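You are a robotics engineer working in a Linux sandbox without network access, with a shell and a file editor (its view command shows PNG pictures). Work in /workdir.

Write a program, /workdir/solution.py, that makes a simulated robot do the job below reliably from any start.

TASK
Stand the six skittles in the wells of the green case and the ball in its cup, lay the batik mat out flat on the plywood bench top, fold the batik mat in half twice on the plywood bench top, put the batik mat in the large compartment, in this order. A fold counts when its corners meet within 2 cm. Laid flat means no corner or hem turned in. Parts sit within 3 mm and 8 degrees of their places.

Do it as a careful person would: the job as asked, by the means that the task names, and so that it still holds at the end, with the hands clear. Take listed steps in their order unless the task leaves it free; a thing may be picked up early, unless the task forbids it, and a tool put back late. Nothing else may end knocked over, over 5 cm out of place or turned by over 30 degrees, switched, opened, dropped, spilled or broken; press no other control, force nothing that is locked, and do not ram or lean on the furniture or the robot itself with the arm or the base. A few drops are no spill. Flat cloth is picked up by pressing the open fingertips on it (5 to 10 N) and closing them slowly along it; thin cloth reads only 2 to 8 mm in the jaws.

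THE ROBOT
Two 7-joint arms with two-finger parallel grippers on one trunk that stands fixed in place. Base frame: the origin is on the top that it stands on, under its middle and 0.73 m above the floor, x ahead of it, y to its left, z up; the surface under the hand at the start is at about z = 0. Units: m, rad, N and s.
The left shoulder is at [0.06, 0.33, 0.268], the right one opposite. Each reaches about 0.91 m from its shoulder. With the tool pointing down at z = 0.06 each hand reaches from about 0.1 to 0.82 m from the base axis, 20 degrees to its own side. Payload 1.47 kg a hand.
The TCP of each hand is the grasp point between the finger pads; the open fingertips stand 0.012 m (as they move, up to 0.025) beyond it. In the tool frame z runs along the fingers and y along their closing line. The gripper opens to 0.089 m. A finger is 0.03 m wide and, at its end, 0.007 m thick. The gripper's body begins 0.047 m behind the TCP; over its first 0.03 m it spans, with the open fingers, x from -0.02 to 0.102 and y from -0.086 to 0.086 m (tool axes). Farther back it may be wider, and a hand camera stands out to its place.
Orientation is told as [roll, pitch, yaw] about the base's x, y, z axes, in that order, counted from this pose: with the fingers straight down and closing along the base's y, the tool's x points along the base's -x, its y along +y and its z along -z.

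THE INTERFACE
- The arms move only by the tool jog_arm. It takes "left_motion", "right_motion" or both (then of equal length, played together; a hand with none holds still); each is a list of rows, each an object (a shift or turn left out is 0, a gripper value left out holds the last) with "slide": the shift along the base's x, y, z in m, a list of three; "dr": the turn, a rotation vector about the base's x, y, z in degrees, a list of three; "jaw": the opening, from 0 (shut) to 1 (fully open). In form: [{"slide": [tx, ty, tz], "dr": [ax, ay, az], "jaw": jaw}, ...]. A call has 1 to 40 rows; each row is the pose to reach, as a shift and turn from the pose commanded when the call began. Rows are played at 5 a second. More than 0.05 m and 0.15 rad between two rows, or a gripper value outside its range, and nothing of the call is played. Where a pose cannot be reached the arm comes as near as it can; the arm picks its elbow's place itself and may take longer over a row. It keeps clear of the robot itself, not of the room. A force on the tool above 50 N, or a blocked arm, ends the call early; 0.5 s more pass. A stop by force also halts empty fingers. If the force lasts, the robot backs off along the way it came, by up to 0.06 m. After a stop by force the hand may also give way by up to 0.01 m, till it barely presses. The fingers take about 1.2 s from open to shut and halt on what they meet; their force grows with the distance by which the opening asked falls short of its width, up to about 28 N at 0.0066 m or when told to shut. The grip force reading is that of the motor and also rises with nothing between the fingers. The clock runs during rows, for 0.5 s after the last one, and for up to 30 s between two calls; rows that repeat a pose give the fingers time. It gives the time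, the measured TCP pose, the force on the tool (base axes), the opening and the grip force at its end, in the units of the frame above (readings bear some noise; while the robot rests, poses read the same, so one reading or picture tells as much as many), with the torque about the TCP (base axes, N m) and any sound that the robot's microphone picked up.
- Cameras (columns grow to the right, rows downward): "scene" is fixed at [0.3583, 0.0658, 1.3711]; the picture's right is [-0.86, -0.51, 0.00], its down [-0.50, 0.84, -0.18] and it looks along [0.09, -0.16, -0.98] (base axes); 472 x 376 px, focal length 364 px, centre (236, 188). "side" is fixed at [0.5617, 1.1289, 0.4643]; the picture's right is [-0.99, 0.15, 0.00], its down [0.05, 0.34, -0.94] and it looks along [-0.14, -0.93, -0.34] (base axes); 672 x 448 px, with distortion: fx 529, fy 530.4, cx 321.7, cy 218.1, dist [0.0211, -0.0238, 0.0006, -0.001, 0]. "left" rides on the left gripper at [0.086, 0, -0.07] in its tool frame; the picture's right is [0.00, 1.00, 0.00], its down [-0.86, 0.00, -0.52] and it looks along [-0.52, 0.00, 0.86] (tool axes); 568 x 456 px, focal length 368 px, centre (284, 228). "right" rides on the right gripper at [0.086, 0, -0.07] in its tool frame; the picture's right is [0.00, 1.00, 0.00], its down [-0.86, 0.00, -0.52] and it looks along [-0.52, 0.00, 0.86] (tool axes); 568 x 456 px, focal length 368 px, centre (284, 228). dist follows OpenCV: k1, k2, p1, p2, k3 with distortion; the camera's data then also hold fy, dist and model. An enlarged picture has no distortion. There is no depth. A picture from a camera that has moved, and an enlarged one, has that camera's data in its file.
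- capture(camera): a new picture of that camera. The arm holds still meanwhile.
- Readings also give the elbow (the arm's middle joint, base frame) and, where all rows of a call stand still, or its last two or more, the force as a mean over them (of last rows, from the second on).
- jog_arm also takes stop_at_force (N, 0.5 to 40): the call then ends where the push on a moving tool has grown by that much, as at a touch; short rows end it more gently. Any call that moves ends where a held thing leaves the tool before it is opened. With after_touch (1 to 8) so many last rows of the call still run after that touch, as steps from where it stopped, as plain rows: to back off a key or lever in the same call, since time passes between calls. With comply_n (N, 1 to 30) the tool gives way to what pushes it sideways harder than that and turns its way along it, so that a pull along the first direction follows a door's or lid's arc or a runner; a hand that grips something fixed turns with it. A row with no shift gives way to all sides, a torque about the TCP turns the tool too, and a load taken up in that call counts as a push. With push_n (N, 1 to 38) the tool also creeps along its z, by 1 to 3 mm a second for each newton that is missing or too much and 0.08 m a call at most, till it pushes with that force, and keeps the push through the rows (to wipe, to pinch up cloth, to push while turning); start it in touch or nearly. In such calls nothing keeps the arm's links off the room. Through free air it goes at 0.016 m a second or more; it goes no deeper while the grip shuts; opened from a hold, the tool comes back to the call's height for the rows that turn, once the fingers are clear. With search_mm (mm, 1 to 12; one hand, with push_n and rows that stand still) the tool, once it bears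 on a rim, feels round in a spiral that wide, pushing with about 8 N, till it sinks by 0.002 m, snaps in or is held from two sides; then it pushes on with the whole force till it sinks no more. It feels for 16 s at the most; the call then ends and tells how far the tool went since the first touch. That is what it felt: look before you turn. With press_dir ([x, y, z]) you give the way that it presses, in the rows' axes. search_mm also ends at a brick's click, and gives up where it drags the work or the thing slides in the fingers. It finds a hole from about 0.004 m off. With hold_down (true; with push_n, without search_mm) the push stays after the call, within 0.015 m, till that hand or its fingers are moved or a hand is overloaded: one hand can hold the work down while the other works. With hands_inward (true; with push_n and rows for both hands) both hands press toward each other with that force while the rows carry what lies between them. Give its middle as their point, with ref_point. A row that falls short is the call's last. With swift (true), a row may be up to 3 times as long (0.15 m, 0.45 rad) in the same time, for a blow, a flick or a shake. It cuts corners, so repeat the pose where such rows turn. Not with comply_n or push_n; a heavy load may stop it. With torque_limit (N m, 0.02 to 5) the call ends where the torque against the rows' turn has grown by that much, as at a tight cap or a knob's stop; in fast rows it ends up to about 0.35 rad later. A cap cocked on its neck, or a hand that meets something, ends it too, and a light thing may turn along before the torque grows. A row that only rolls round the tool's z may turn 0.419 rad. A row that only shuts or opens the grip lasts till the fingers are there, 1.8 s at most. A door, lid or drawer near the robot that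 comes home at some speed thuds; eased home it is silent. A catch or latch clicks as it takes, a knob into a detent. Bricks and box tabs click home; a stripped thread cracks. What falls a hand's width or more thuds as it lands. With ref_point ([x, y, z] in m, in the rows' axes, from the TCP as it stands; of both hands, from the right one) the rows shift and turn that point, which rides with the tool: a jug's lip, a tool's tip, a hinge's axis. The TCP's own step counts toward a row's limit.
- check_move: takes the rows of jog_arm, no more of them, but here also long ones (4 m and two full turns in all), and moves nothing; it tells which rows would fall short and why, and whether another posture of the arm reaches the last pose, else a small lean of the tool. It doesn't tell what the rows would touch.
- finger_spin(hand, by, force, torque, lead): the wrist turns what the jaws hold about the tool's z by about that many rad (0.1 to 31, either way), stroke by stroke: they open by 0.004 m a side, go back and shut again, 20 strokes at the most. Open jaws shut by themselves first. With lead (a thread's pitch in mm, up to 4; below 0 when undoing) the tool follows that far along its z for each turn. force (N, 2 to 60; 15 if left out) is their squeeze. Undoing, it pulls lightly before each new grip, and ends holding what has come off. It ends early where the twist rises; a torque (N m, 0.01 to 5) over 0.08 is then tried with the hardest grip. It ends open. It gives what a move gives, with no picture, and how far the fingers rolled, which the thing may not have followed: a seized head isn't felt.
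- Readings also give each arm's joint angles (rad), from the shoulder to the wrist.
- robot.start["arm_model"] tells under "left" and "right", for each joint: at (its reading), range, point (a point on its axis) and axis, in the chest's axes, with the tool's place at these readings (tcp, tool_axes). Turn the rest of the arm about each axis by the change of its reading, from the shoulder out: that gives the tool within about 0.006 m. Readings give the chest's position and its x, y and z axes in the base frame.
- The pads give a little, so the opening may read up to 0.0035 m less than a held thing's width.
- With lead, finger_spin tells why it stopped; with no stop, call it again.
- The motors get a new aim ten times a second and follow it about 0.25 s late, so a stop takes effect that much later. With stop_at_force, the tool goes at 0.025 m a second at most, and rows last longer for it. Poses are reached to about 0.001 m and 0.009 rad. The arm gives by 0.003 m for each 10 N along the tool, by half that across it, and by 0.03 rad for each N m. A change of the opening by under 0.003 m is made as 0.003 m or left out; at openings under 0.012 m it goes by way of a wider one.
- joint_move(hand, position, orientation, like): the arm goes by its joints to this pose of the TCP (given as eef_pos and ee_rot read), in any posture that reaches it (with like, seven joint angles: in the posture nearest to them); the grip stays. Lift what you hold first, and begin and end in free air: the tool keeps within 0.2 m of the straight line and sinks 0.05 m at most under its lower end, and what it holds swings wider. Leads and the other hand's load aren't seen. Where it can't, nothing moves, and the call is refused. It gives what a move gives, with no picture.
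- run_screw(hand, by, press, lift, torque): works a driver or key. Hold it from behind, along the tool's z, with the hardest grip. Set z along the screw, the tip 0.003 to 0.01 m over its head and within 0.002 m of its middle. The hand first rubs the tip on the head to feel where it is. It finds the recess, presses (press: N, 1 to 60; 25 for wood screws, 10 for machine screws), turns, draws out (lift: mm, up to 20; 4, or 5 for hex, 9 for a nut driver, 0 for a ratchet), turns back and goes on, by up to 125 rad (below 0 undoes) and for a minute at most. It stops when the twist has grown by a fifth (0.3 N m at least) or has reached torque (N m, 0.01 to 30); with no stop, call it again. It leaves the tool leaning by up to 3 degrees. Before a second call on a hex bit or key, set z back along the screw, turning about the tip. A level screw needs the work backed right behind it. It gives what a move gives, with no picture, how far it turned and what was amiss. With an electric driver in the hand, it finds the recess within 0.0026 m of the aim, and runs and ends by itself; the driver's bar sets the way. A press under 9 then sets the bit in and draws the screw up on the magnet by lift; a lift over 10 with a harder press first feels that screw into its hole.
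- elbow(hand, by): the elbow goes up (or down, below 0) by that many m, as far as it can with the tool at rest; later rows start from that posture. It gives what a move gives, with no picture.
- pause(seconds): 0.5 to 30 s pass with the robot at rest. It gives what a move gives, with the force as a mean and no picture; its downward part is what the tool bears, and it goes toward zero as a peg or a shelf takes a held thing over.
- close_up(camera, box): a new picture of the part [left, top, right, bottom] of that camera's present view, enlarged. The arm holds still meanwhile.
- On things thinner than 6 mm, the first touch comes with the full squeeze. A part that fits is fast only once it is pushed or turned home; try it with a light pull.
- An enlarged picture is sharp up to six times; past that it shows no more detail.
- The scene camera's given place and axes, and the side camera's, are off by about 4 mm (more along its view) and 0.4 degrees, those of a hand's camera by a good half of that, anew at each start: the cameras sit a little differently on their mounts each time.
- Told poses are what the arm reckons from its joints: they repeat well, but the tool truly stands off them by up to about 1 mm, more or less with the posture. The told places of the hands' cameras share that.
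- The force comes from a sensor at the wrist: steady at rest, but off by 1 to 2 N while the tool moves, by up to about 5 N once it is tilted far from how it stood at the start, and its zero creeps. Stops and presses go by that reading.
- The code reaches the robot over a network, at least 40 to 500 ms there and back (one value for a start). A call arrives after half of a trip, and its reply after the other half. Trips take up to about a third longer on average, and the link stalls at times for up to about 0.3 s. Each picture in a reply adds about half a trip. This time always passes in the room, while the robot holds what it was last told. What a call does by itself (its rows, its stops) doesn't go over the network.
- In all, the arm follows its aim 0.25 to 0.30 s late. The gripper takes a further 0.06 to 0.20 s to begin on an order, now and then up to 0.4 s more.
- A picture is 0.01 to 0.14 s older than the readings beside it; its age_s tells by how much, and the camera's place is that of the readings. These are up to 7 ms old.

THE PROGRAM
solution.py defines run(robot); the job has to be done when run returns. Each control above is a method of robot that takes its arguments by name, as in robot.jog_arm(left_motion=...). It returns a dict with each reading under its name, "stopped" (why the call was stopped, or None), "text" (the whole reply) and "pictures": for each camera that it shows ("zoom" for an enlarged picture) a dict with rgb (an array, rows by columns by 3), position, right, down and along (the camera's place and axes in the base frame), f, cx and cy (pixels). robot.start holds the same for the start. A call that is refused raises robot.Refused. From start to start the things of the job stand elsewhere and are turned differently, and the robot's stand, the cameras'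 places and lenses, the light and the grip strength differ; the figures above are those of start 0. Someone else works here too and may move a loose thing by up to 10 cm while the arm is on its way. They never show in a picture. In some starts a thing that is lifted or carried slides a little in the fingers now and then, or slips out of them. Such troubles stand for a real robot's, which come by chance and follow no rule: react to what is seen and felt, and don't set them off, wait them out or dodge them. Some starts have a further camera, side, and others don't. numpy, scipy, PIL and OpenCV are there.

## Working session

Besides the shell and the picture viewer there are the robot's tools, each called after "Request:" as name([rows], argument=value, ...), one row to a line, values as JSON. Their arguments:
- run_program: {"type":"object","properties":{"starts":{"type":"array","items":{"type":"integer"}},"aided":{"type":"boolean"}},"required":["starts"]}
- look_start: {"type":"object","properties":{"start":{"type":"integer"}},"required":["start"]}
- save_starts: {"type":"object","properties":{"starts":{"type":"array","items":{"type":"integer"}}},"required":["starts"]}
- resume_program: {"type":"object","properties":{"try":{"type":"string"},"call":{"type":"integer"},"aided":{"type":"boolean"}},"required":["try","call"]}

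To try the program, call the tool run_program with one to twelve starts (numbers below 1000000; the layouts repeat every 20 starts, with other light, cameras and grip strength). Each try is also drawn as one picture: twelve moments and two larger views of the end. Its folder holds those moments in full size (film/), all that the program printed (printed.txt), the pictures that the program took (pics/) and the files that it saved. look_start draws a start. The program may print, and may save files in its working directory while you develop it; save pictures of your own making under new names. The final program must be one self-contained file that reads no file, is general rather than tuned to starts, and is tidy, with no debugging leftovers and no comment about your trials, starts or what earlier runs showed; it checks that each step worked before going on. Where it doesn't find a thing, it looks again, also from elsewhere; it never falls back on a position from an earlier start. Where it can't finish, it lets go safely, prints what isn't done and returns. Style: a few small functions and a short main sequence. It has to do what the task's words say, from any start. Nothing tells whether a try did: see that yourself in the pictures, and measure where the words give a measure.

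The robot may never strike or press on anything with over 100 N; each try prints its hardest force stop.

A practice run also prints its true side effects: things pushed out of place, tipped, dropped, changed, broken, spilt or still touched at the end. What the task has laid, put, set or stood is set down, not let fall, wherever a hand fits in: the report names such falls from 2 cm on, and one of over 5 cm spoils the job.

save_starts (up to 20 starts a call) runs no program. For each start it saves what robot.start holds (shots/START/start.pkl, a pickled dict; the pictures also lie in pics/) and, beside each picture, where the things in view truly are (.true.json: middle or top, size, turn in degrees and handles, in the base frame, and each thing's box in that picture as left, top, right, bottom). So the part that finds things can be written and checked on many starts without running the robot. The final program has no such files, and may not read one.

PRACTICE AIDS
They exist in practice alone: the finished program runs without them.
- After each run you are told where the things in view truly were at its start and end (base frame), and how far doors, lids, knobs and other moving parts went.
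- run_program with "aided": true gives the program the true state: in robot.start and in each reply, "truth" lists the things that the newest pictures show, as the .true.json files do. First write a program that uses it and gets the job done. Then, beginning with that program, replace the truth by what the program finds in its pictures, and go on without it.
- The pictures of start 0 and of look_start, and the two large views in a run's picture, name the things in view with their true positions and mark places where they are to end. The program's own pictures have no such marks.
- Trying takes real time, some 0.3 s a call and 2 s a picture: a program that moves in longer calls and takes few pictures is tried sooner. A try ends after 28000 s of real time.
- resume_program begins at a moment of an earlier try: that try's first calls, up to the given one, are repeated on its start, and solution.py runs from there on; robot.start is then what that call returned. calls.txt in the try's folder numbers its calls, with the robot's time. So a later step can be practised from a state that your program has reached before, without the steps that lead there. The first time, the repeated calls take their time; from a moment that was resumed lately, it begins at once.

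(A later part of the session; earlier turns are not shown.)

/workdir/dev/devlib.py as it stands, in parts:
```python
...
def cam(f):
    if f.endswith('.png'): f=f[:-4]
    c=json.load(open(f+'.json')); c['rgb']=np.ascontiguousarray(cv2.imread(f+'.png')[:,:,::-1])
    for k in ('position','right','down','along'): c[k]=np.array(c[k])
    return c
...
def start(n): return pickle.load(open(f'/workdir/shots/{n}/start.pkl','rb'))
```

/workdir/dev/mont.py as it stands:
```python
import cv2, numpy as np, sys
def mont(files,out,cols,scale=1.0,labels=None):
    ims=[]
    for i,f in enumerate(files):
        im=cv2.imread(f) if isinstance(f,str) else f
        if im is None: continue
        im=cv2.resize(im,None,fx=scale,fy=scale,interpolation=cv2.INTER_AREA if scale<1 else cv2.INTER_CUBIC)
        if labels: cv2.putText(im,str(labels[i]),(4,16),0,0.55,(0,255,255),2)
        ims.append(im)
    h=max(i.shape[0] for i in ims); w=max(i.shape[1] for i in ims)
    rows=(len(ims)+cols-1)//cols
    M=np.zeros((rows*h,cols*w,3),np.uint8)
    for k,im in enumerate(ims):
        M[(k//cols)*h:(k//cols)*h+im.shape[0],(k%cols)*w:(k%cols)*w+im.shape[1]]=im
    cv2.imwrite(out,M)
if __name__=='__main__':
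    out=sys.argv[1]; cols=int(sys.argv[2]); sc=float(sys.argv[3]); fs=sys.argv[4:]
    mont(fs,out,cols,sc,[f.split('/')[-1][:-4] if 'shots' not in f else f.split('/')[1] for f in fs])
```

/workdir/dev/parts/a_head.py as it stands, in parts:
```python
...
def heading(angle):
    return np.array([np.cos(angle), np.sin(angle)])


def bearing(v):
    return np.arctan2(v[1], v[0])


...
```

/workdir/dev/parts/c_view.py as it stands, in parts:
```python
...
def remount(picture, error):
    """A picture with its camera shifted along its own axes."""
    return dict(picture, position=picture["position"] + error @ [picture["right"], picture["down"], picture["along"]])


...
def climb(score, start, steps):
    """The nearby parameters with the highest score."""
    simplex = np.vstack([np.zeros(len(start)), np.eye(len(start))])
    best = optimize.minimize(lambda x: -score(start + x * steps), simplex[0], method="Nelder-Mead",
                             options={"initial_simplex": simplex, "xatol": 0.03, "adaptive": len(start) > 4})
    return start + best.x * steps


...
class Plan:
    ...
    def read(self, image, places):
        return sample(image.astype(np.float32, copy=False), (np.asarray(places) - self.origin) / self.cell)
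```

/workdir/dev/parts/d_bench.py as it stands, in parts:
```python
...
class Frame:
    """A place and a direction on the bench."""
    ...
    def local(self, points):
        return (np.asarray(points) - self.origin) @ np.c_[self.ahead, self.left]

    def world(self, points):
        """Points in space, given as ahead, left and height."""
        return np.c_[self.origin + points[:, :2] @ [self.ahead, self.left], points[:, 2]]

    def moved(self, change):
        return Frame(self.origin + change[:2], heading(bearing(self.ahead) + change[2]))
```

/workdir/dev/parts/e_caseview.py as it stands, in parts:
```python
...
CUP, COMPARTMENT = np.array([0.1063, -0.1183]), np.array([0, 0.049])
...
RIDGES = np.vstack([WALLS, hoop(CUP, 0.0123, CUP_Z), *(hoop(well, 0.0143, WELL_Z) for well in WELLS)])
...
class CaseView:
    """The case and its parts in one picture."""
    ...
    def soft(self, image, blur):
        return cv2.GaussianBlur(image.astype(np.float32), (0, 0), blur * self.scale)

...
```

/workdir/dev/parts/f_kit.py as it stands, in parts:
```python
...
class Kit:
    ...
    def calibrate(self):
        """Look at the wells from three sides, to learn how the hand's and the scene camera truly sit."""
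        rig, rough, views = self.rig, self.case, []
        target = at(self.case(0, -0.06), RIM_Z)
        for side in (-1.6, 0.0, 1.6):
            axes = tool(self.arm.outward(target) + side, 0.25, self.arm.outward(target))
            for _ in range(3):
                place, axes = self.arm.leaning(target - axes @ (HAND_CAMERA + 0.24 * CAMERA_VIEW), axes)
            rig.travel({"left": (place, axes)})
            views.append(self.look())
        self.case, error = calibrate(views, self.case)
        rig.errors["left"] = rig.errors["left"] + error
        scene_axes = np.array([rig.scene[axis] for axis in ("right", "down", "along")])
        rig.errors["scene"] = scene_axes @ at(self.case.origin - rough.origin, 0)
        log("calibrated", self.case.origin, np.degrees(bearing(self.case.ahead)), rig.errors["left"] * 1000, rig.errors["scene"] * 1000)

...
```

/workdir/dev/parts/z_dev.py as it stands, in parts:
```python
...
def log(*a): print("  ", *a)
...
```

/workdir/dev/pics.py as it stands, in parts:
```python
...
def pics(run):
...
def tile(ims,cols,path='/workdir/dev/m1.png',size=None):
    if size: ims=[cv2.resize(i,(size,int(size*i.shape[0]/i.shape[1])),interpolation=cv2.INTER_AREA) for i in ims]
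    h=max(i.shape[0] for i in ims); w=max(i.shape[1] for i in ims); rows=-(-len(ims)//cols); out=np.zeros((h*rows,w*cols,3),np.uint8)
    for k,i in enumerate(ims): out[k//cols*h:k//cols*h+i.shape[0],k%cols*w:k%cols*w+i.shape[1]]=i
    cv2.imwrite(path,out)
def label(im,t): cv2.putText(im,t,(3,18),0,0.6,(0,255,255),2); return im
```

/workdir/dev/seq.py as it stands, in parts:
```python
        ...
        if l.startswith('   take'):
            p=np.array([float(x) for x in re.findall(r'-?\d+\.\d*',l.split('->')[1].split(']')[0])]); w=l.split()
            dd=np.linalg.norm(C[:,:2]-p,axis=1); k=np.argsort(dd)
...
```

```bash
cd /workdir/dev; cat dry.py devlib.py pics.py lg.sh last.sh ed.py; cat main_x11.py | tail -40; ls ../runs | tail -20; cat ../shots/3/pics/000_scene.true.json | head -120
```

```text
"""kinematic dry run: python3 dry.py"""
from devlib import *
class Refused(Exception): pass
class FakeRobot:
    Refused=Refused
    def __init__(s,n):
        s.start=start(n); s.arms={h:Arm(s.start,h) for h in HANDS}; s.q={h:np.array(s.start[h+'_joint angles']) for h in HANDS}; s.o={h:0.0888 for h in HANDS}; s.t=0; s.calls=0; s.worst=9; s.limit=None; s.swings=0
    def reply(s,stopped=None):
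        r={'stopped':stopped,'text':''}; s.calls+=1
        for h in HANDS:
            p,R,_,_=s.arms[h].forward(s.q[h]); r[h+'_eef_pos']=p; r[h+'_ee_rot']=Rotation.from_matrix(R@FINGERS_DOWN).as_euler('xyz'); r[h+'_joint angles']=s.q[h]; r[h+'_opening']=s.o[h]; r[h+'_ft_force']=[0,0,0]
        return r
    def jog_arm(s,left_motion=None,right_motion=None,**k):
        ms={h:m for h,m in zip(HANDS,(left_motion,right_motion)) if m}; p0={h:s.arms[h].forward(s.q[h])[:2] for h in ms}; n=len(next(iter(ms.values()))); assert n<=40
        s.t+=0.7
        for i in range(n):
            for h,m in ms.items():
                row=m[i]; pose=(p0[h][0]+row.get('slide',np.zeros(3)),turn(np.radians(row.get('dr',np.zeros(3))))@p0[h][1])
                q=s.arms[h].solve(s.q[h],pose); assert q is not None,'unreachable row'; s.q[h]=q; s.worst=min(s.worst,s.arms[h].clearance(q))
                if 'jaw' in row: s.o[h]=max(0.0025,row['jaw']*0.0888)
            s.t+=0.2
            if 'stop_at_force' in k and len(ms)==2 and gap(*[s.arms[h].forward(s.q[h])[0] for h in HANDS])>s.limit: return s.reply('force')
        return s.reply()
    def joint_move(s,hand,position,orientation,like):
        s.t+=1+abs(np.array(like)-s.q[hand]).max(); s.q[hand]=np.array(like); s.swings+=1; return s.reply()
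    def elbow(s,hand,by): s.q[hand]=s.arms[hand].tucked(s.q[hand]); s.t+=1.5; s.tucks=getattr(s,'tucks',0)+1; return s.reply()
    def capture(s,camera): return {'pictures':{camera:s.start['pictures']['scene']}}
    def close_up(s,camera,box): return {'pictures':{'zoom':s.start['pictures']['scene']}}
import json, glob, os, pickle, sys
for _f in sorted(glob.glob('/workdir/dev/parts/[a-y]_*.py')): exec(compile(open(_f).read(),_f,'exec'))
np.set_printoptions(precision=4,suppress=True,linewidth=170)
from mont import mont
def cam(f):
    if f.endswith('.png'): f=f[:-4]
    c=json.load(open(f+'.json')); c['rgb']=np.ascontiguousarray(cv2.imread(f+'.png')[:,:,::-1])
    for k in ('position','right','down','along'): c[k]=np.array(c[k])
    return c
def drawmat(pic,v,corners=None):
    im=cv2.remap(pic['rgb'],v.pixels,None,cv2.INTER_LINEAR)[:,:,::-1].copy()
    px=lambda p:tuple(int(round(t)) for t in (p-v.origin)/v.cell)
    if v.outline is not None:
        cv2.polylines(im,[np.array([px(p) for p in v.outline])],True,(0,255,0),1)
    im=im[::-1].copy(); H=im.shape[0]; fl=lambda p:(px(p)[0],H-1-px(p)[1])
    for c in (v.corners if corners is None else corners):
        cv2.circle(im,fl(c.tip),4,(0,0,255),1); cv2.line(im,fl(c.tip),fl(c.tip-0.02*c.inward),(0,0,255),1)
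        cv2.putText(im,'%.2f %d'%(c.score,c.alone),fl(c.tip-0.03*c.inward),0,0.45,(0,0,255),1)
    return im
def log(*a): print("  ",*a)
class FakeRig:
    def __init__(s,start): s.arms={h:Arm(start,h) for h in HANDS}; s.scene=start['pictures']['scene']
def start(n): return pickle.load(open(f'/workdir/shots/{n}/start.pkl','rb'))
"""pics(run): list of (call index, file, following log lines)"""
from devlib import *
def pics(run):
    L=open(run+'/log.txt').read().split('\n'); files=sorted(f for f in glob.glob(run+'/pics/*.png') if '/000_' not in f)
    idx=[i for i,l in enumerate(L) if l.startswith('#') and ' pic ' in l]
    out=[]
    for i,f in zip(idx,files[len(files)-len(idx):]):
        j=i+1
        while j<len(L) and not L[j].startswith('#'): j+=1
        out.append((f,L[i:j]))
    return out
def tile(ims,cols,path='/workdir/dev/m1.png',size=None):
    if size: ims=[cv2.resize(i,(size,int(size*i.shape[0]/i.shape[1])),interpolation=cv2.INTER_AREA) for i in ims]
    h=max(i.shape[0] for i in ims); w=max(i.shape[1] for i in ims); rows=-(-len(ims)//cols); out=np.zeros((h*rows,w*cols,3),np.uint8)
    for k,i in enumerate(ims): out[k//cols*h:k//cols*h+i.shape[0],k%cols*w:k%cols*w+i.shape[1]]=i
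    cv2.imwrite(path,out)
def label(im,t): cv2.putText(im,t,(3,18),0,0.6,(0,255,255),2); return im
#!/bin/bash
# lg.sh run : condensed log
grep -v "^   site" $1/log.txt | grep -E "^   [ a-zM][a-zA]|stopped|leant|Trouble|flat" | sed -e 's/ {}//; s/\[\[/[/; s/\]\]/]/; s/0\.\([0-9]\)/.\1/g; s/, /,/g; s/np.float64//g' | cut -c1-${W:-230}
#!/bin/bash
# last.sh [cols] [scale] : print the newest run and tile its pictures
cd /workdir; R=$(ls -d runs/* | tail -1); echo $R; sed -e 's/ {}//; s/0\.\([0-9]\)/.\1/g; s/, /,/g; s/; the commanded.*//' $R/log.txt | cut -c1-${W:-220}
python3 dev/mont.py dev/m1.png ${1:-3} ${2:-1} $(ls $R/pics/*.png | grep -v /000_ | tail -${N:-12}); date
def sub(path,*pairs):
    path='/workdir/dev/'+path; s=open(path).read()
    for a,b in pairs:
        assert a in s,(path,a[:60]); s=s.replace(a,b)
    open(path,'w').write(s)
def cut(path,start,end,new):
    path='/workdir/dev/'+path; s=open(path).read(); i=s.index(start); j=s.index(end,i+1) if end else len(s); open(path,'w').write(s[:i]+new+s[j:])
def peek(rig, p, r=0.13):
    try: zoom(rig, "side", p, r)
    except Exception as e: log("no side", e)
def work(robot):
    rig = dev_rig(robot); kit = Kit(rig); kit.survey(); case = kit.case
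    self = mat = Folding(rig); mat.choose_sites(); view = mat.look(); shape(view, "before")
    arm, (frame, (short, long)) = self.rig.arms["left"], self.sides(view)
    peek(rig, at(frame(0, long), 0.02))
    pinch = StackPinch(End(frame(0, long), -frame.left, short), 1, 0.036)
    self.take({"left": pinch})
    peek(rig, at(frame(0, long), 0.04)); rig.picture("left"); true_mat("pinched")
    middle = case(*COMPARTMENT)
    drawn = case.ahead * np.sign(case.ahead @ (arm.shoulder[:2] - middle))
    pinch.camera = min((1, -1), key=lambda c: abs(arm.twist(middle, bearing(-drawn) + c * RIGHT_ANGLE)))
    drop = 2 * long - pinch.depth
    def short_of(distance, z):
        return {"left": arm.leaning(at(middle + (drop - long - 0.003 - distance) * drawn, z), pinch.axes(-drawn))}
    self.carry(*({"left": (at(frame(0, -0.02), z), None)} for z in (0.19, 0.31)))
    peek(rig, at(frame(0, -0.02), 0.22), 0.16); true_mat("up")
    self.carry(short_of(drop + 0.045, 0.31), short_of(drop + 0.045, drop + 0.038))
    peek(rig, at(middle, 0.1), 0.2); true_mat("hang")
    self.carry(short_of(drop - 0.01, drop + 0.015), short_of(0.015, 0.065), short_of(0, 0.055), step=0.025)
    peek(rig, at(middle, 0.02), 0.16); true_mat("down")
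    self.let_go("left"); rig.park("left"); peek(rig, at(middle, 0.02), 0.16)
    view = mat.look(middle); shape(view, "packed")
    log("in case", case.local(view.outline).min(0) - COMPARTMENT, case.local(view.outline).max(0) - COMPARTMENT)
024_start11
025_start11
026_start11
027_start20
027_start21
027_start22
027_start23
027_start24
027_start25
027_start26
027_start27
027_start28
027_start29
027_start30
027_start31
028_start30
029_start30
030_start30
031_start30
032_start23
{"time_s": 0.0, "things": [{"name": "green game case", "centre": [0.736, 0.163, 0.012], "size": [0.27, 0.3, 0.024], "yaw": 98.0, "tilt": 0, "foot_top_z": [0.0, 0.024], "box": [69, 196, 177, 292]}, {"name": "red ball", "centre": [0.673, 0.261, 0.02], "size": [0.032, 0.032, 0.032], "yaw": 98.0, "tilt": 0, "foot_top_z": [0.004, 0.036], "box": [128, 273, 138, 283]}, {"name": "wooden skittle", "centre": [0.743, 0.073, 0.041], "size": [0.024, 0.024, 0.074], "yaw": 98.0, "tilt": 0, "foot_top_z": [0.004, 0.078], "box": [124, 211, 135, 220]}, {"name": "wooden skittle", "centre": [0.729, 0.14, 0.041], "size": [0.024, 0.024, 0.074], "yaw": 98.0, "tilt": 0, "foot_top_z": [0.004, 0.078], "box": [121, 233, 133, 241]}, {"name": "wooden skittle", "centre": [0.725, 0.208, 0.041], "size": [0.024, 0.024, 0.074], "yaw": 98.0, "tilt": 0, "foot_top_z": [0.004, 0.078], "box": [115, 254, 127, 261]}, {"name": "wooden skittle", "centre": [0.653, 0.067, 0.041], "size": [0.024, 0.024, 0.074], "yaw": 98.0, "tilt": 0, "foot_top_z": [0.004, 0.078], "box": [152, 217, 162, 225]}, {"name": "wooden skittle", "centre": [0.649, 0.135, 0.041], "size": [0.024, 0.024, 0.074], "yaw": 98.0, "tilt": 0, "foot_top_z": [0.004, 0.078], "box": [146, 238, 157, 246]}, {"name": "wooden skittle", "centre": [0.635, 0.201, 0.041], "size": [0.024, 0.024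, 0.074], "yaw": 98.0, "tilt": 0, "foot_top_z": [0.004, 0.078], "box": [144, 259, 154, 267]}, {"name": "batik mat", "centre": [0.325, 0.119, 0.024], "corners": [[0.21, 0.095, 0.016], [0.292, 0.019, 0.011], [0.433, 0.178, 0.001], [0.335, 0.222, 0.008]], "top_z": 0.066, "own_corners": [[0.391, 0.056, 0.001], [0.235, 0.086, 0.001], [0.296, 0.063, 0.032], [0.433, 0.178, 0.001]], "lies_open": 0.22, "box": [213, 237, 287, 296]}, {"name": "plywood bench top", "top": [0.546, -0.058, 0.0], "size": [1.18, 0.86], "yaw": -180.0}, {"name": "large compartment", "top": [0.688, 0.157, 0.004], "size": [0.26, 0.194], "yaw": 98.0}]}
```

View /workdir/start0/pics/000_scene.png

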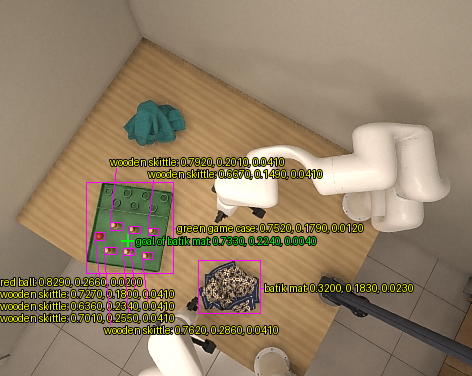

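```bash
cd /workdir; ls runs/030_start30; grep -v "^#.*pic" runs/030_start30/log.txt | sed -e 's/ {}//; s/0\.\([0-9]\)/.\1/g; s/, /,/g' | cut -c1-200 | tail -70
cd dev; cat > t.py <<'EOF'
from devlib import *
for n in range(20):
    T=json.load(open(f'/workdir/shots/{n}/pics/000_scene.true.json'))['things']
    c=[t for t in T if 'case' in t['name']][0]; k=[t for t in T if 'compartment' in t['name']][0]
    f=Frame(c['centre'][:2],heading(np.radians(c['yaw'])))
    print(n,c['centre'][:2],c['yaw'],k['top'][:2],f.local(k['top'][:2]).round(3),'packet local',f.local((0.38,-0.04)).round(2))
EOF
python3 t.py
```

```text
calls.txt
film
film.png
log.txt
pics
printed.txt
solution.py
   skittle [-.105 -.122] .81
   skittle [-.071 -.081] .94
   skittle [-.037 -.123] .96
   skittle [-.002 -.081] .99
   skittle [ .033 -.123] .98
   skittle [ .067 -.081] 1.0
   survey [.67  .119] 172.12011162691286 .86381406 [[-.105,-.1222],[-.0712,-.0809],[-.0367,-.1228],[-.002,-.0808],[.0333,-.1228],[.0674,-.0808]] [ .105 -.118]
   CASE [.667,.127,.012] 172.0
   site [ .39 -.11] 25.0 margin .005182598584524897
   site [ .38 -.01] 5.0 margin .05155603960156441
   site [ .36 -.06] .0 margin .04800000414252281
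    area .0294 whole True [([.39,.119],-116,np.float32(.21),True),([.475,-.054],161,np.float32(.05),True),([.259,.066],-18,np.float32(.0),True),([.347,-.115],69,np.float32(.0),True)]
   MAT  [[.373,.126,.016],[.381,.126,.001],[.389,.123,.001],[.374,.132,.011]] open .26 top .021
   MAT before [[.373,.126,.016],[.381,.126,.001],[.389,.123,.001],[.374,.132,.011]] open .26 top .021
   before sides [143 204] area .247 flaws [1 0 1 9] 7 bare 316 true [[57,105,16],[64,102,1],[70,96,1],[60,110,11]] gaps [ 8  9 14 17 20 22]
#6 t45.6 joint L [ .406 -.074  .19 ] r[   0    0 -154] F[-.2,.1,.1] o39.6 c.20 s.0
#7 t451.6 jog_a L [ .407 -.072  .171] r[   0    0 -154] F[.1,.0,-.3] o39.6 c.20 s.0
   take left [ .412 -.085] -> [ .404 -.082] 116 .0 False
#9 t453.8 jog_a L [ .398 -.072  .031] r[  -5    0 -154] F[.1,.2,-.2] o44.8 c.20 s.0
#10 t455.5 jog_a L [ .399 -.072  .025] r[  -4    0 -154] F[-.4,.8,6.4] o45.5 c.20 s.0
   moment [-.041 -.051  .034]
#11 t458.7 jog_a L [ .395 -.062  .027] r[ -15    0 -154] F[1.7,-3.7,6.0] o11.5 c.20 s.0
   moment [-.08   .059  .026]
#12 t46.0 jog_a L [ .392 -.057  .04 ] r[  -1    0 -154] F[-.1,.2,-.4] o11.5 c.20 s.0
#13 t462.6 jog_a L [.465 .098 .04 ] r[  0   0 -98] F[.0,-.2,-.2] o11.2 c.23 s-.1
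   MAT aligned [[.293,.166,.016],[.296,.172,.001],[.302,.178,.001],[.287,.169,.012]] open .25 top .032
#16 t465.6 jog_a L [.575 .082 .084] r[  0   0 -98] F[-.3,.2,-.8] o11.2 c.25 s-.1
   MAT over [[.421,.168,.014],[.41,.166,.001],[.417,.172,.001],[.405,.161,.015]] open .23 top .077
#18 t467.8 jog_a L [.664 .071 .061] r[  0   0 -98] F[.0,.1,.0] o11.2 c.23 s-.1
   MAT half [[.51,.164,.026],[.499,.16,.001],[.507,.165,.006],[.495,.155,.012]] open .23 top .053
#20 t47.1 jog_a L [.743 .06  .05 ] r[  9  -2 -98] F[.0,.1,-.5] o11.2 c.17 s-.2
   MAT down [[.586,.15,.018],[.567,.147,.005],[.573,.151,.005],[.569,.14,.019]] open .24 top .042
#22 t472.4 jog_a L [.743 .06  .05 ] r[  9  -2 -98] F[.0,.0,-.3] o44.8 c.17 s-.2
#23 t474.1 jog_a L [.743 .059 .189] r[ 12  -3 -98] F[.5,-.3,-.2] o44.8 c.22 s-.2
#24 t478.2 joint L [.38 .48 .48] r[   0   63 -180] F[-.5,.1,-.4] o44.8 c.04 s.0
    area .0303 whole True [([.577,.141],-50,np.float32(.59),True),([.561,-.001],47,np.float32(.04),True),([.783,.12],-147,np.float32(.01),True),([.762,-.017],129,np.float32(.0),True)]
   MAT  [[.586,.15,.018],[.567,.147,.005],[.573,.151,.005],[.569,.14,.019]] open .26 top .028
   MAT packed [[.586,.15,.018],[.567,.147,.005],[.573,.151,.005],[.569,.14,.019]] open .26 top .028
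   packed sides [145 207] area .255 flaws [3 1 2 7] 6 bare 382 true [[78,91,18],[73,110,5],[77,104,5],[66,107,19]] gaps [ 7 16 18 18 20 23]
   in case [-.114 -.069] [.1   .086]
0 [0.752, 0.179] 23.0 [0.733, 0.224] [0.    0.049] packet local [-0.43 -0.06]
1 [0.67, 0.118] -121.0 [0.712, 0.093] [-0.     0.049] packet local [ 0.28 -0.17]
2 [0.739, 0.164] 15.0 [0.727, 0.211] [0.001 0.049] packet local [-0.4 -0.1]
3 [0.736, 0.163] 98.0 [0.688, 0.157] [0.001 0.048] packet local [-0.15  0.38]
4 [0.697, 0.163] 106.0 [0.65, 0.15] [0.    0.049] packet local [-0.11  0.36]
5 [0.713, 0.185] -62.0 [0.756, 0.208] [-0.     0.049] packet local [ 0.04 -0.4 ]
6 [0.662, 0.142] 123.0 [0.621, 0.116] [0.001 0.049] packet local [0.   0.34]
7 [0.729, 0.181] 165.0 [0.717, 0.134] [-0.001  0.049] packet local [0.28 0.3 ]
8 [0.733, 0.167] 45.0 [0.699, 0.202] [0.001 0.049] packet local [-0.4  0.1]
9 [0.706, 0.209] -177.0 [0.709, 0.161] [-0.     0.048] packet local [0.34 0.23]
10 [0.667, 0.127] 172.0 [0.66, 0.079] [0.    0.049] packet local [0.26 0.21]
11 [0.716, 0.14] 112.0 [0.671, 0.122] [0.    0.048] packet local [-0.04  0.38]
12 [0.732, 0.229] -179.0 [0.733, 0.181] [-0.     0.048] packet local [0.36 0.26]
13 [0.62, 0.161] 134.0 [0.585, 0.127] [-0.     0.049] packet local [0.02 0.31]
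14 [0.658, 0.127] 77.0 [0.611, 0.138] [0.    0.048] packet local [-0.23  0.23]
15 [0.739, 0.152] 3.0 [0.737, 0.201] [0.001 0.049] packet local [-0.37 -0.17]
16 [0.733, 0.18] 58.0 [0.692, 0.205] [-0.001  0.048] packet local [-0.37  0.18]
17 [0.738, 0.163] 5.0 [0.734, 0.211] [0.    0.048] packet local [-0.37 -0.17]
18 [0.695, 0.176] 118.0 [0.652, 0.153] [-0.     0.049] packet local [-0.04  0.38]
19 [0.66, 0.146] 166.0 [0.649, 0.099] [-0.001  0.048] packet local [0.23 0.25]
```

```bash
cd /workdir; sed -n '/^def work/,$p' runs/030_start30/solution.py | tail -40; ls runs/030_start30/pics; python3 dev/mont.py dev/m1.png 3 0.8 $(ls runs/030_start30/pics/*.png | grep -v /000_ | tail -9)
```

```text
def work(robot):
    rig = dev_rig(robot); kit = Kit(rig); kit.survey(); case = kit.case
    self = mat = Folding(rig); mat.choose_sites(); view = mat.look(); shape(view, "before")
    arm, (frame, (short, long)) = self.rig.arms["left"], self.sides(view)
    pinch = StackPinch(End(frame(0, -long), frame.left, short), -1, 0.036)
    gather(mat, "left", pinch, 0.004)
    middle = case(*COMPARTMENT); drawn = case.ahead * np.sign(case.ahead[0])
    def P(d, z): return {"left": arm.leaning(at(middle + d * drawn, z), pinch.axes(-drawn))}
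    self.carry(P(-0.2, 0.04), step=0.02); peek(rig, at(middle - 0.25 * drawn, 0.02), 0.16); true_mat("aligned")
    self.carry(P(-0.17, 0.085), P(-0.09, 0.085), step=0.02); peek(rig, at(middle - 0.1 * drawn, 0.02), 0.16); true_mat("over")
    self.carry(P(0.0, 0.06), step=0.02); peek(rig, at(middle - 0.05 * drawn, 0.02), 0.16); true_mat("half")
    self.carry(P(0.08, 0.05), step=0.02); peek(rig, at(middle, 0.02), 0.16); true_mat("down")
    self.let_go("left"); rig.park("left"); peek(rig, at(middle, 0.02), 0.16)
    view = mat.look(middle); shape(view, "packed")
    log("in case", case.local(view.outline).min(0) - COMPARTMENT, case.local(view.outline).max(0) - COMPARTMENT)
293_zoom.json
293_zoom.png
294_scene.json
294_scene.png
295_left.json
295_left.png
296_right.json
296_right.png
297_scene.json
297_scene.png
298_zoom.json
298_zoom.png
299_scene.json
299_scene.png
300_scene.json
300_scene.png
301_zoom.json
301_zoom.png
304_left.json
304_left.png
310_side.json
310_side.png
311_zoom.json
311_zoom.png
313_zoom.json
313_zoom.png
315_zoom.json
315_zoom.png
318_zoom.json
318_zoom.png
322_zoom.json
322_zoom.png
323_zoom.json
323_zoom.png
```

View /workdir/dev/m1.png

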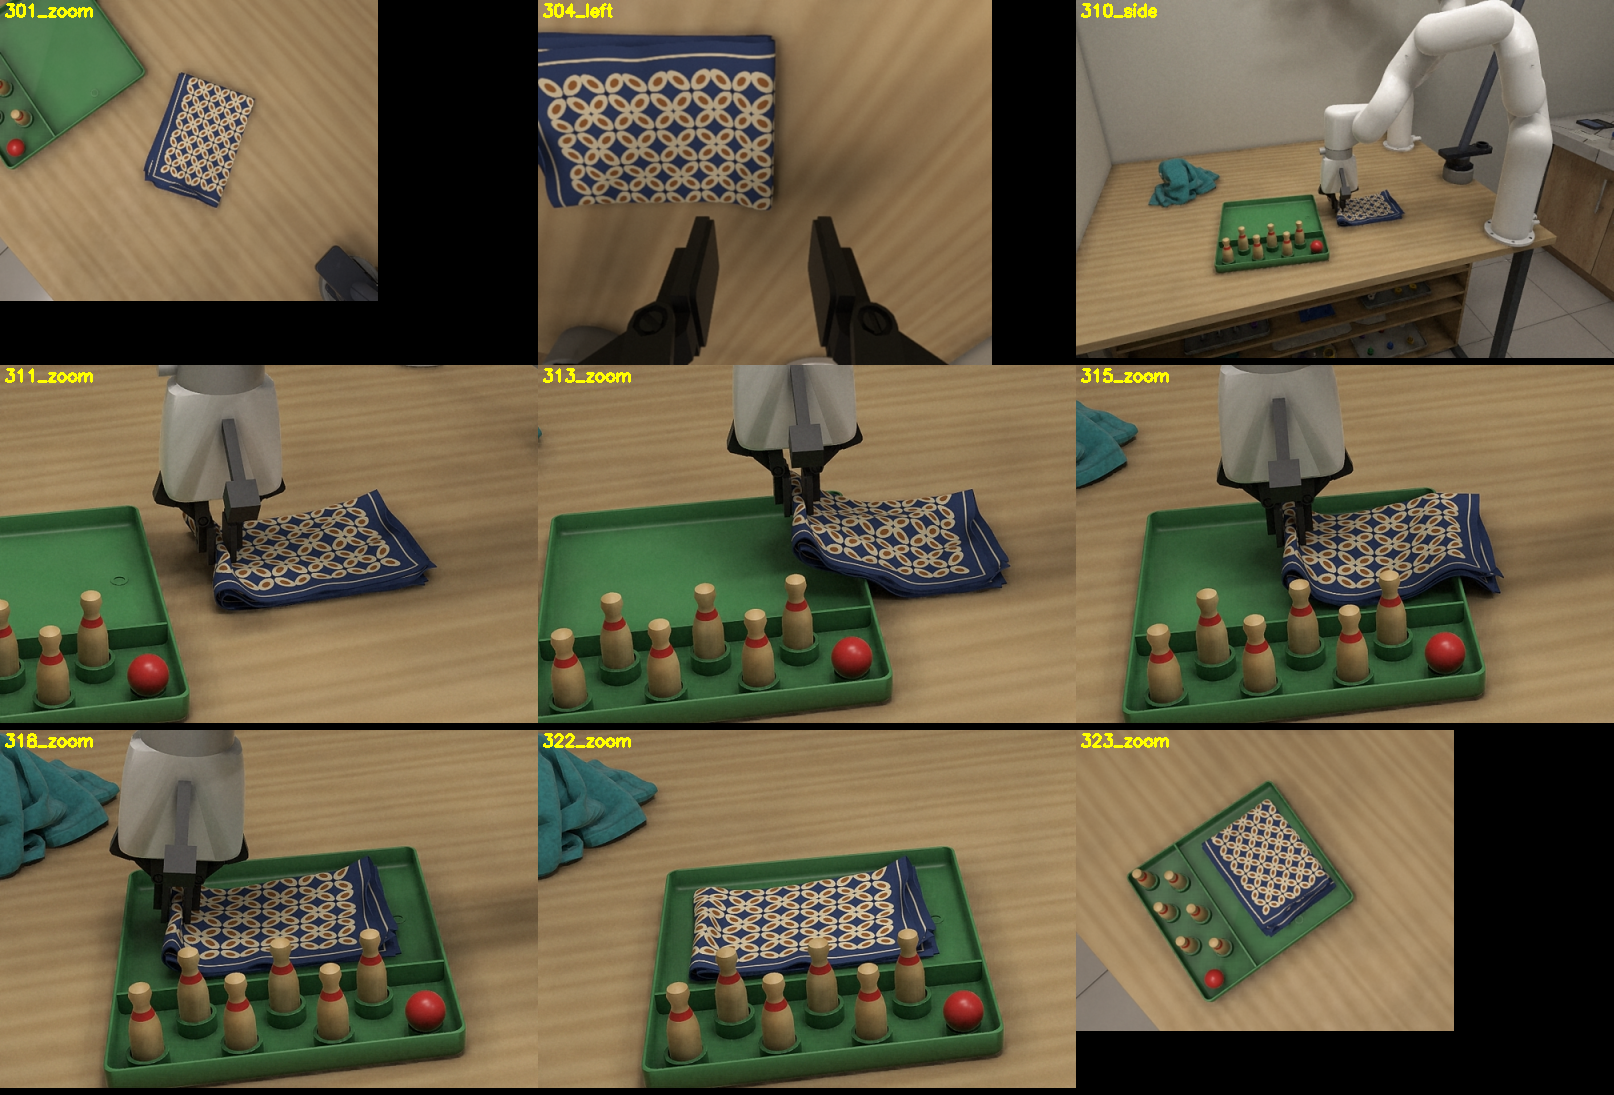

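```bash
cd /workdir; for s in 20 22; do grep -B14 -A3 "Trouble the left arm" runs/027_start$s/log.txt | sed -e 's/ {}//; s/0\.\([0-9]\)/.\1/g; s/, /,/g' | cut -c1-180 | head -24; echo; done; for s in 20 21 22 23 24 25 26 27 28 29 30 31; do echo $s $(grep "^   held" runs/027_start$s/log.txt | sed 's/.*tool //; s/  */ /g' | awk '{printf "%s;", $0}' | sed 's/\.\([0-9]\)[0-9]*/.\1/g; s/lean //g'); done; python3 -c "
import pickle
s=pickle.load(open('shots/0/start.pkl','rb')); print(s['arm_model']['left']['range'])"
```

```text
#86 t126.0 jog_a L [.824 .264 .132] r[   2   18 -178] F[-.3,-.6,1.0] o69.9 c.19 s-.0
#87 pic {'camera': 'left'}
   look .9298201 (array([ .101,-.471]),np.float64(.23942284199919703))
   pick [-.103  .29 ] 1.0 [.829 .265 .004]
#88 t128.3 jog_a L [.823 .265 .063] r[   3   18 -177] F[-.3,-.9,1.6] o36.9 c.17 s-.0
#89 t13.0 jog_a L [.822 .265 .038] r[   2   18 -178] F[-.3,-.5,1.4] o36.9 c.16 s-.0
#90 t132.6 jog_a L [.822 .265 .038] r[   2   18 -178] F[-.4,-.7,1.4] o31.5 c.16 s-.0
   in hand [ .353  .473 18.83 ]
#91 t135.4 jog_a L [.883 .113 .12 ] r[  7  42 175] F[-.6,-1.9,1.9] o31.5 c.14 s.0
#92 t136.7 jog_a L [.883 .114 .056] r[  6  42 174] F[-.4,-1.6,2.8] o31.5 c.10 s.0
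#93 pic {'camera': 'left'}
   look .59919983 (array([  8.499,-23.234]),np.float64(2.324924777589197))
   held [-.062  .345  0.   ] tool [-.07  -.329 -.099] .89 lean 42
   TRUE red ball [.896,.111,.043] tilt 24 [.019,.066] [.895 .11  .027]
   Trouble the left arm can't follow its path
#94 t138.3 jog_a L [.883 .114 .056] r[  6  42 174] F[-.4,-1.8,2.1] o45.3 c.10 s.0
#95 t139.8 jog_a L [.883 .114 .19 ] r[  6  42 174] F[-.8,-1.3,2.4] o45.3 c.17 s.0
#96 t143.0 joint L [.38 .48 .48] r[  0  63 180] F[-1.3,-3.1,1.4] o45.3 c.04 s.0

#103 t184.7 jog_a L [.823 .24  .132] r[   2   18 -180] F[-.5,.0,.2] o69.9 c.19 s-.0
#104 pic {'camera': 'left'}
   look .9020887 (array([-1.438, .156]),np.float64(-.32683132583830427))
   pick [.174 .412] .999991 [.828 .238 .004]
#105 t187.2 jog_a L [.822 .238 .063] r[   2   18 -179] F[-.5,.0,.3] o36.9 c.17 s-.0
#106 t189.1 jog_a L [.822 .239 .038] r[   2   18 -180] F[-.6,-.2,.2] o36.9 c.16 s-.0
#107 t196.5 jog_a L [.822 .24  .038] r[   2   18 -180] F[-.3,.1,.1] o31.5 c.16 s-.0
   in hand [ .04   .432 18.969]
#108 t199.5 jog_a L [.861 .079 .121] r[  19   31 -164] F[-.6,.3,-.2] o31.5 c.14 s-.0
#109 t201.1 jog_a L [.861 .08  .058] r[  19   32 -164] F[-.7,.2,-.4] o31.5 c.11 s-.0
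#110 pic {'camera': 'left'}
   look .53708535 (array([12.645,-.019]),np.float64(2.270217840459009))
   held [-.904 -.078  0.   ] tool [-.761 -.015 -.494] .92 lean 36
   TRUE red ball [.871,.078,.043] tilt 21 [.02,.066] [.871 .076 .027]
   Trouble the left arm can't follow its path
#111 t202.9 jog_a L [.861 .08  .058] r[  19   32 -164] F[-.7,.2,-.1] o45.2 c.11 s-.0
#112 t204.6 jog_a L [.861 .08  .19 ] r[  19   31 -164] F[-.6,.1,.4] o45.2 c.16 s-.0
#113 t208.0 joint L [.38 .48 .48] r[  0  63 180] F[-1.0,.1,-.2] o45.2 c.04 s.1

20 [ 0.9 -0.0 0.0] 0.5 3;[1.2 0.0 0.0] 0.6 3;[ 1.2 -0.3 0.3] 0.6 15;[0.7 0.1 0.2] 0.7 15;[-0.0 -0.3 -0.0] 0.8 42;[0.2 0.0 0.1 ] 0.5 27;[ 1.7 -0.4 0.9] 0.4 27;
21 [ 2.8 -0.1 0. ] 0.5 0;[ 1.0 -2.8 0. ] 0.6 0;[ 1.2 -0.2 0.1] 0.6 9;[1.0 0.5 0. ] 0.7 0;[0.6 0.0 0.1] 0.7 9;[0.6 0.2 0.1] 0.9 15;[ 0.3 -0.7 0. ] 0.9 0;
22 [1.0 0.6 0. ] 0.5 0;[1.1 0.5 0. ] 0.6 0;[0.4 0.4 0.0] 0.6 9;[ 0.4 -0.1 0.1] 0.7 12;[ 0.9 -0.3 0.4] 0.5 24;[-0.7 -0.0 -0.4] 0.9 36;[ 0.3 -0.0 0.1] 0.4 24;
23 [0.5 0.5 0.4] 0.8 36;[1. 0.1 0.4] 0.6 24;[0.2 0.2 0.1] 0.6 30;[ 0.4 -0.4 0.1] 0.6 18;[0.8 0.2 0.3] 0.6 24;[0.2 0.4 0.0] 0.6 12;[ 0.9 0.5 -0.1] 0.8 18;
24 [-0.1 -0.6 -0.0 ] 0.6 30;[0.7 0.5 0.2] 0.6 15;[ 1.3 -0.1 0.5] 0.5 21;[ 1.0 -0.2 0.1] 0.6 9;[0.5 0.3 0.1] 0.5 12;[ 0.7 -0.4 0. ] 0.6 0;[-0.2 -0.9 0.0] 0.9 6;
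25 [2.3 1.0 0. ] 0.6 0;[ 1.1 -0.3 0. ] 0.7 0;[1.0 1.0 0.3] 0.8 18;[ 1.1 -0.2 0.0] 0.7 3;[1.8 0.1 0.3 ] 0.8 9;[1.0 0.0 0. ] 0.7 0;[-0.0 0.0 0. ] 0.9 0;
26 [ 0.2 -0.1 0.0] 0.5 21;[0.8 0.1 0.1] 0.5 9;[0.4 0.2 0.0 ] 0.5 9;[-0.2 0.3 0. ] 0.6 0;[-0.0 0.1 0. ] 0.5 0;[0.9 0.0 0. ] 0.5 0;[-2.5 0.9 0. ] 0.8 0;
27 [-0.2 0.3 -0.1] 0.5 27;[0.1 0.1 0.0] 0.6 15;[0.6 0.3 0.0] 0.6 9;[-0.1 -0.1 0. ] 0.7 0;[ 0.3 -0.0 0.0] 0.6 3;[-0.2 -0.3 -0.0] 0.7 18;[-1.0 1.6 0. ] 0.8 0;
28 [ 0.0 -0.0 0.0] 0.6 15;[ 0.7 -0.5 0.1] 0.7 9;[0.0 1.0 0.0] 0.5 21;[ 0.5 -0.2 0.1] 0.6 15;[ 0.2 -0.2 0.1] 0.5 27;[-0.7 -0.0 -0.4] 0.9 36;[-0.2 -0.6 -0.1] 0.5 24;
29 [1.0 1.4 0.2 ] 0.6 12;[1.0 0.5 0.0] 0.6 3;[0.4 0.3 0. ] 0.7 0;[-0.2 0.6 0. ] 0.7 0;[ 0.8 -1.5 0.0] 0.7 3;[ 0.4 -0.1 0.1] 0.9 18;[-3.3 0.9 0. ] 0.8 0;
30 [ 0.0 -0.0 0.0] 0.5 9;[-0.0 0.4 0. ] 0.6 0;[0.3 0.0 0. ] 0.5 0;[0.1 0.0 0. ] 0.6 0;[1.2 0.1 0. ] 0.5 0;[1.0 0.5 0.2] 0.7 12;[-0.8 0.3 0. ] 0.8 0;
31 [ 0.6 -0.6 0.4] 0.7 36;[0.8 0.2 0.3] 0.6 21;[0.9 0.0 0.4] 0.5 24;[ 1.2 -0.2 0.2] 0.6 12;[ 0.3 -0.0 0.0] 0.5 15;[ 1.0 -0.3 0.0] 0.6 3;[-0.5 -1.2 0.0 ] 0.8 6;
[[-3.05433, 3.05433], [-2.02458, 2.05949], [-3.05433, 3.05433], [-0.05236, 3.15905], [-3.05433, 3.05433], [-1.65806, 3.10669], [-3.05433, 3.05433]]
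```

```bash
cd /workdir; grep -n -i -E "left the tool|Trouble" runs/027_start*/log.txt | sed -e 's/ {}//; s/0\.\([0-9]\)/.\1/g; s/, /,/g; s/runs.027_//; s/.log.txt//' | cut -c1-230; cat runs/027_start20/printed.txt | head
```

```text
start20:173:   Trouble the left arm can't follow its path
start20:338:#188 t286.9 jog_a L [.363 .187 .148] r[  0   0 172] F[.1,.0,.2] o.0 c.21 s-.1 stopped in row 32 (left hand): the held thing left the tool; the commanded pose is now the measured one
start20:339:   Trouble a move ended early (stopped in row 32 (left hand): the held thing left the tool; the commanded pose is now the measured one)
start20:408:   Trouble the mat slipped out of the fingers
start20:767:   Trouble a move ended early (it fell short)
start21:645:    raise Trouble("the mat is not to be seen")
start21:646:<run_path>.Trouble: the mat is not to be seen
start22:205:   Trouble the left arm can't follow its path
start23:512:#298 t618.7 jog_a L [.464 .128 .046] r[  0   0 117] F[-.2,-.4,.6] o.0 c.25 s.0 R [ .601 -.162  .045] r[  0   0 111] F[.2,.9,-.2] o2.5 c.19 s.7 stopped in row 1 (left hand): the held thing left the tool; the commanded p
start23:740:#435 t911.5 jog_a L [.468 .122 .046] r[  0   0 118] F[.3,-.8,.2] o.0 c.25 s.0 R [ .601 -.167  .045] r[  0   0 107] F[.1,.3,-1.0] o2.5 c.19 s.7 stopped in row 1 (left hand): the held thing left the tool; the commanded p
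start26:645:   Trouble the mat could not be pinched
the left arm can't follow its path kit S! T:a move ended early (stopped in row 32 (l S! T:the mat slipped out of the fingers S! S! S! S F!25 T:a move ended early (it fell short) S! S t=946.9
```

```bash
cd /workdir/dev; cat > t.py <<'EOF'
from pics import *
ims=[];Q=[]
import re
for s in range(20,32):
    run=f'/workdir/runs/027_start{s}'
    P=pics(run); case=None
    for f,L in P:
        l=[x for x in L if x.startswith('   look')]
        if l:
            nums=[float(x) for x in re.findall(r'-?\d+\.\d*',l[0].replace('float64',''))]
            held=any('held' in x for x in L)
            Q.append((s,f,nums[0],np.hypot(nums[1],nums[2]),nums[3],held,[x for x in L if 'held' in x]))
Q2=[q for q in Q if q[5]]
print(len(Q),len(Q2))
print('quality held',np.percentile([q[2] for q in Q2],[0,5,25,50,75]),'pick',np.percentile([q[2] for q in Q if not q[5]],[0,5,25,50,75]))
for q in sorted(Q2,key=lambda q:-q[3])[:8]: print(q[0],q[1][-14:],q[2:5],q[6][0][-14:]); ims.append(label(cv2.imread(q[1]),f'{q[0]} {q[2]:.2f} {q[3]:.1f}'))
tile(ims[:6],3,size=480)
EOF
python3 t.py
```

```text
204 84
quality held [0.5371 0.8155 0.8879 0.9299 0.9603] pick [0.8278 0.8849 0.922  0.955  0.9762]
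20 s/115_left.png (0.59919983, np.float64(24.739679807952246), 2.324924777589197) ] 0.89 lean 42
22 s/135_left.png (0.53708535, np.float64(12.645014274408709), 2.270217840459009) ] 0.92 lean 36
22 s/150_left.png (0.86699414, np.float64(2.3921713985415005), 0.016778464032146206) ] 0.49 lean 24
27 s/154_left.png (0.95836616, np.float64(2.179325583752919), -0.5488785292876639)  ] 0.86 lean 0
30 s/134_left.png (0.9778585, np.float64(2.1181435267705537), -0.021051343930076228) ] 0.78 lean 12
26 s/132_left.png (1.0384705, np.float64(2.064654934849889), 0.1080810505943434)  ] 0.54 lean 0
30 s/153_left.png (0.88844776, np.float64(1.967079561176924), -0.4728754558155104)  ] 0.89 lean 0
30 s/073_left.png (0.8981259, np.float64(1.9178991110066244), 0.09717334158384905)  ] 0.56 lean 0
```

View /workdir/dev/m1.png

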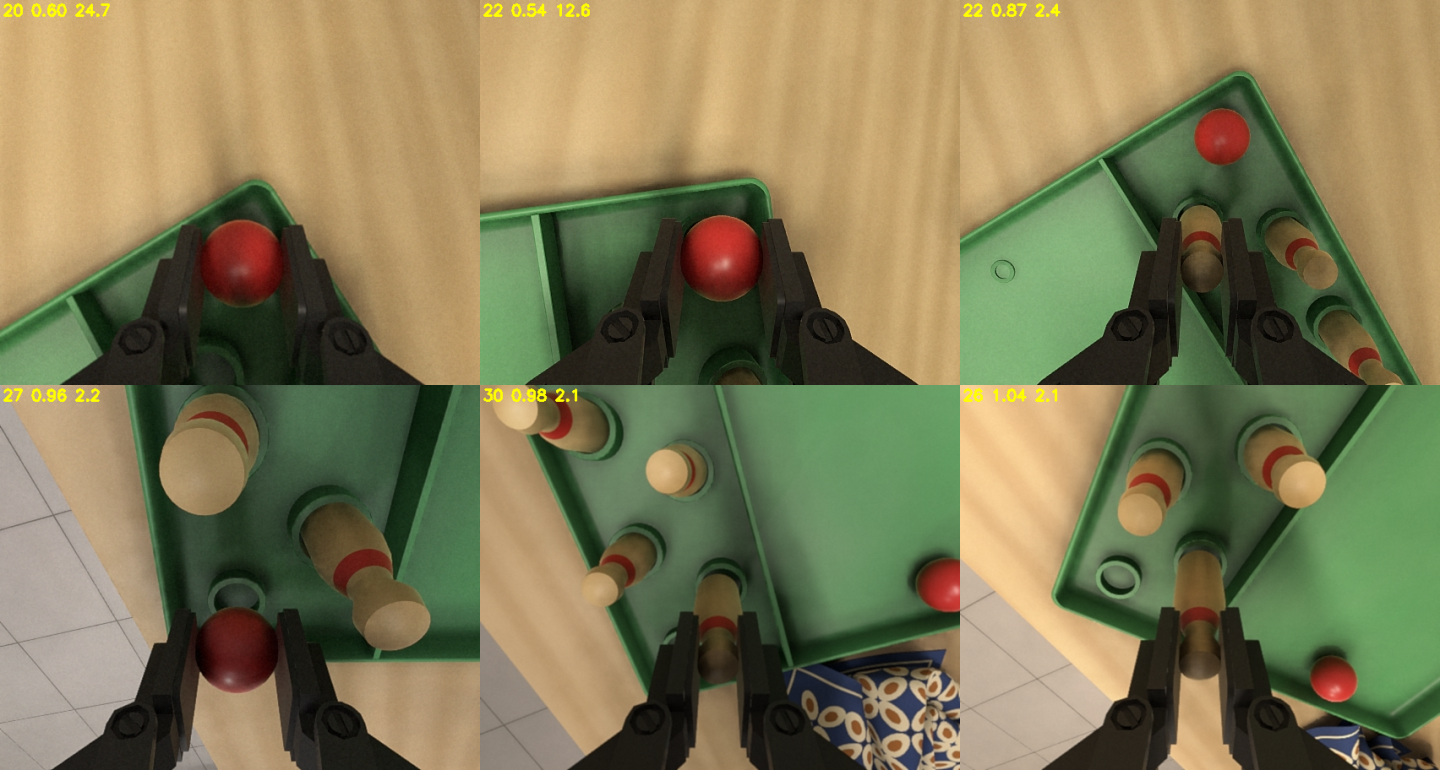

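```bash
cd /workdir/dev; cat > t.py <<'EOF'
from pics import *
import re
def nums(l): return [float(x) for x in re.findall(r'-?\d+\.\d*(?:e-?\d+)?',l.replace('float64',''))]
def local(self,case,blurs):
    def match(image, case): return np.nansum(self.read(image, case.world(RIDGES)))
    for blur in blurs:
        image = self.soft(self.ridges, blur)
        case = case.moved(climb(lambda x: match(image, case.moved(x)), np.zeros(3), blur * np.array([1, 1, 8])))
    ridges, green = (self.read(image, case.world(RIDGES)) for image in (self.ridges, self.green))
    return case,np.nansum(ridges) / max(np.nansum(green), 80),np.nansum(green)
for s,name in ((20,'115'),(22,'135'),(28,None),(23,None),(31,None)):
    run=f'/workdir/runs/027_start{s}'; L=open(run+'/log.txt').read().split('\n')
    c=nums([l for l in L if l.startswith('   calibrated')][0]); case=Frame(c[:2],heading(np.radians(c[2]))); err=np.array(c[3:6])/1000
    for f,LL in pics(run):
        h=[x for x in LL if x.startswith('   held')]
        if h and int(h[0].split()[-1])>30:
            v=CaseView(remount(cam(f),err))
            for blurs in ((0.0025,0.0008),(0.0012,0.0008)):
                k,q,g=local(v,case,blurs); print(s,f[-12:],h[0][-8:],(k(*CUP)-case(*CUP))*1000,np.degrees(bearing(k.ahead)-bearing(case.ahead)).round(2),round(q,2),round(g))
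EOF
python3 t.py
```

```text
20 115_left.png  lean 42 [0.168 0.814] 0.19 0.76 67
20 115_left.png  lean 42 [0.189  0.8237] 0.21 0.76 67
22 135_left.png  lean 36 [-0.198   1.0355] 1.16 0.72 67
22 135_left.png  lean 36 [-0.2068  1.034 ] 1.17 0.73 67
28 135_left.png  lean 36 [-0.1448  0.7515] 0.26 0.99 82
28 135_left.png  lean 36 [-0.0953  0.3564] 0.02 0.99 82
23 032_left.png  lean 36 [-0.8759  0.174 ] 0.08 0.95 195
23 032_left.png  lean 36 [-0.8746  0.1739] 0.08 0.95 195
31 032_left.png  lean 36 [-0.2413  1.205 ] -0.13 0.97 171
31 032_left.png  lean 36 [-0.24    1.2018] -0.13 0.97 171
```

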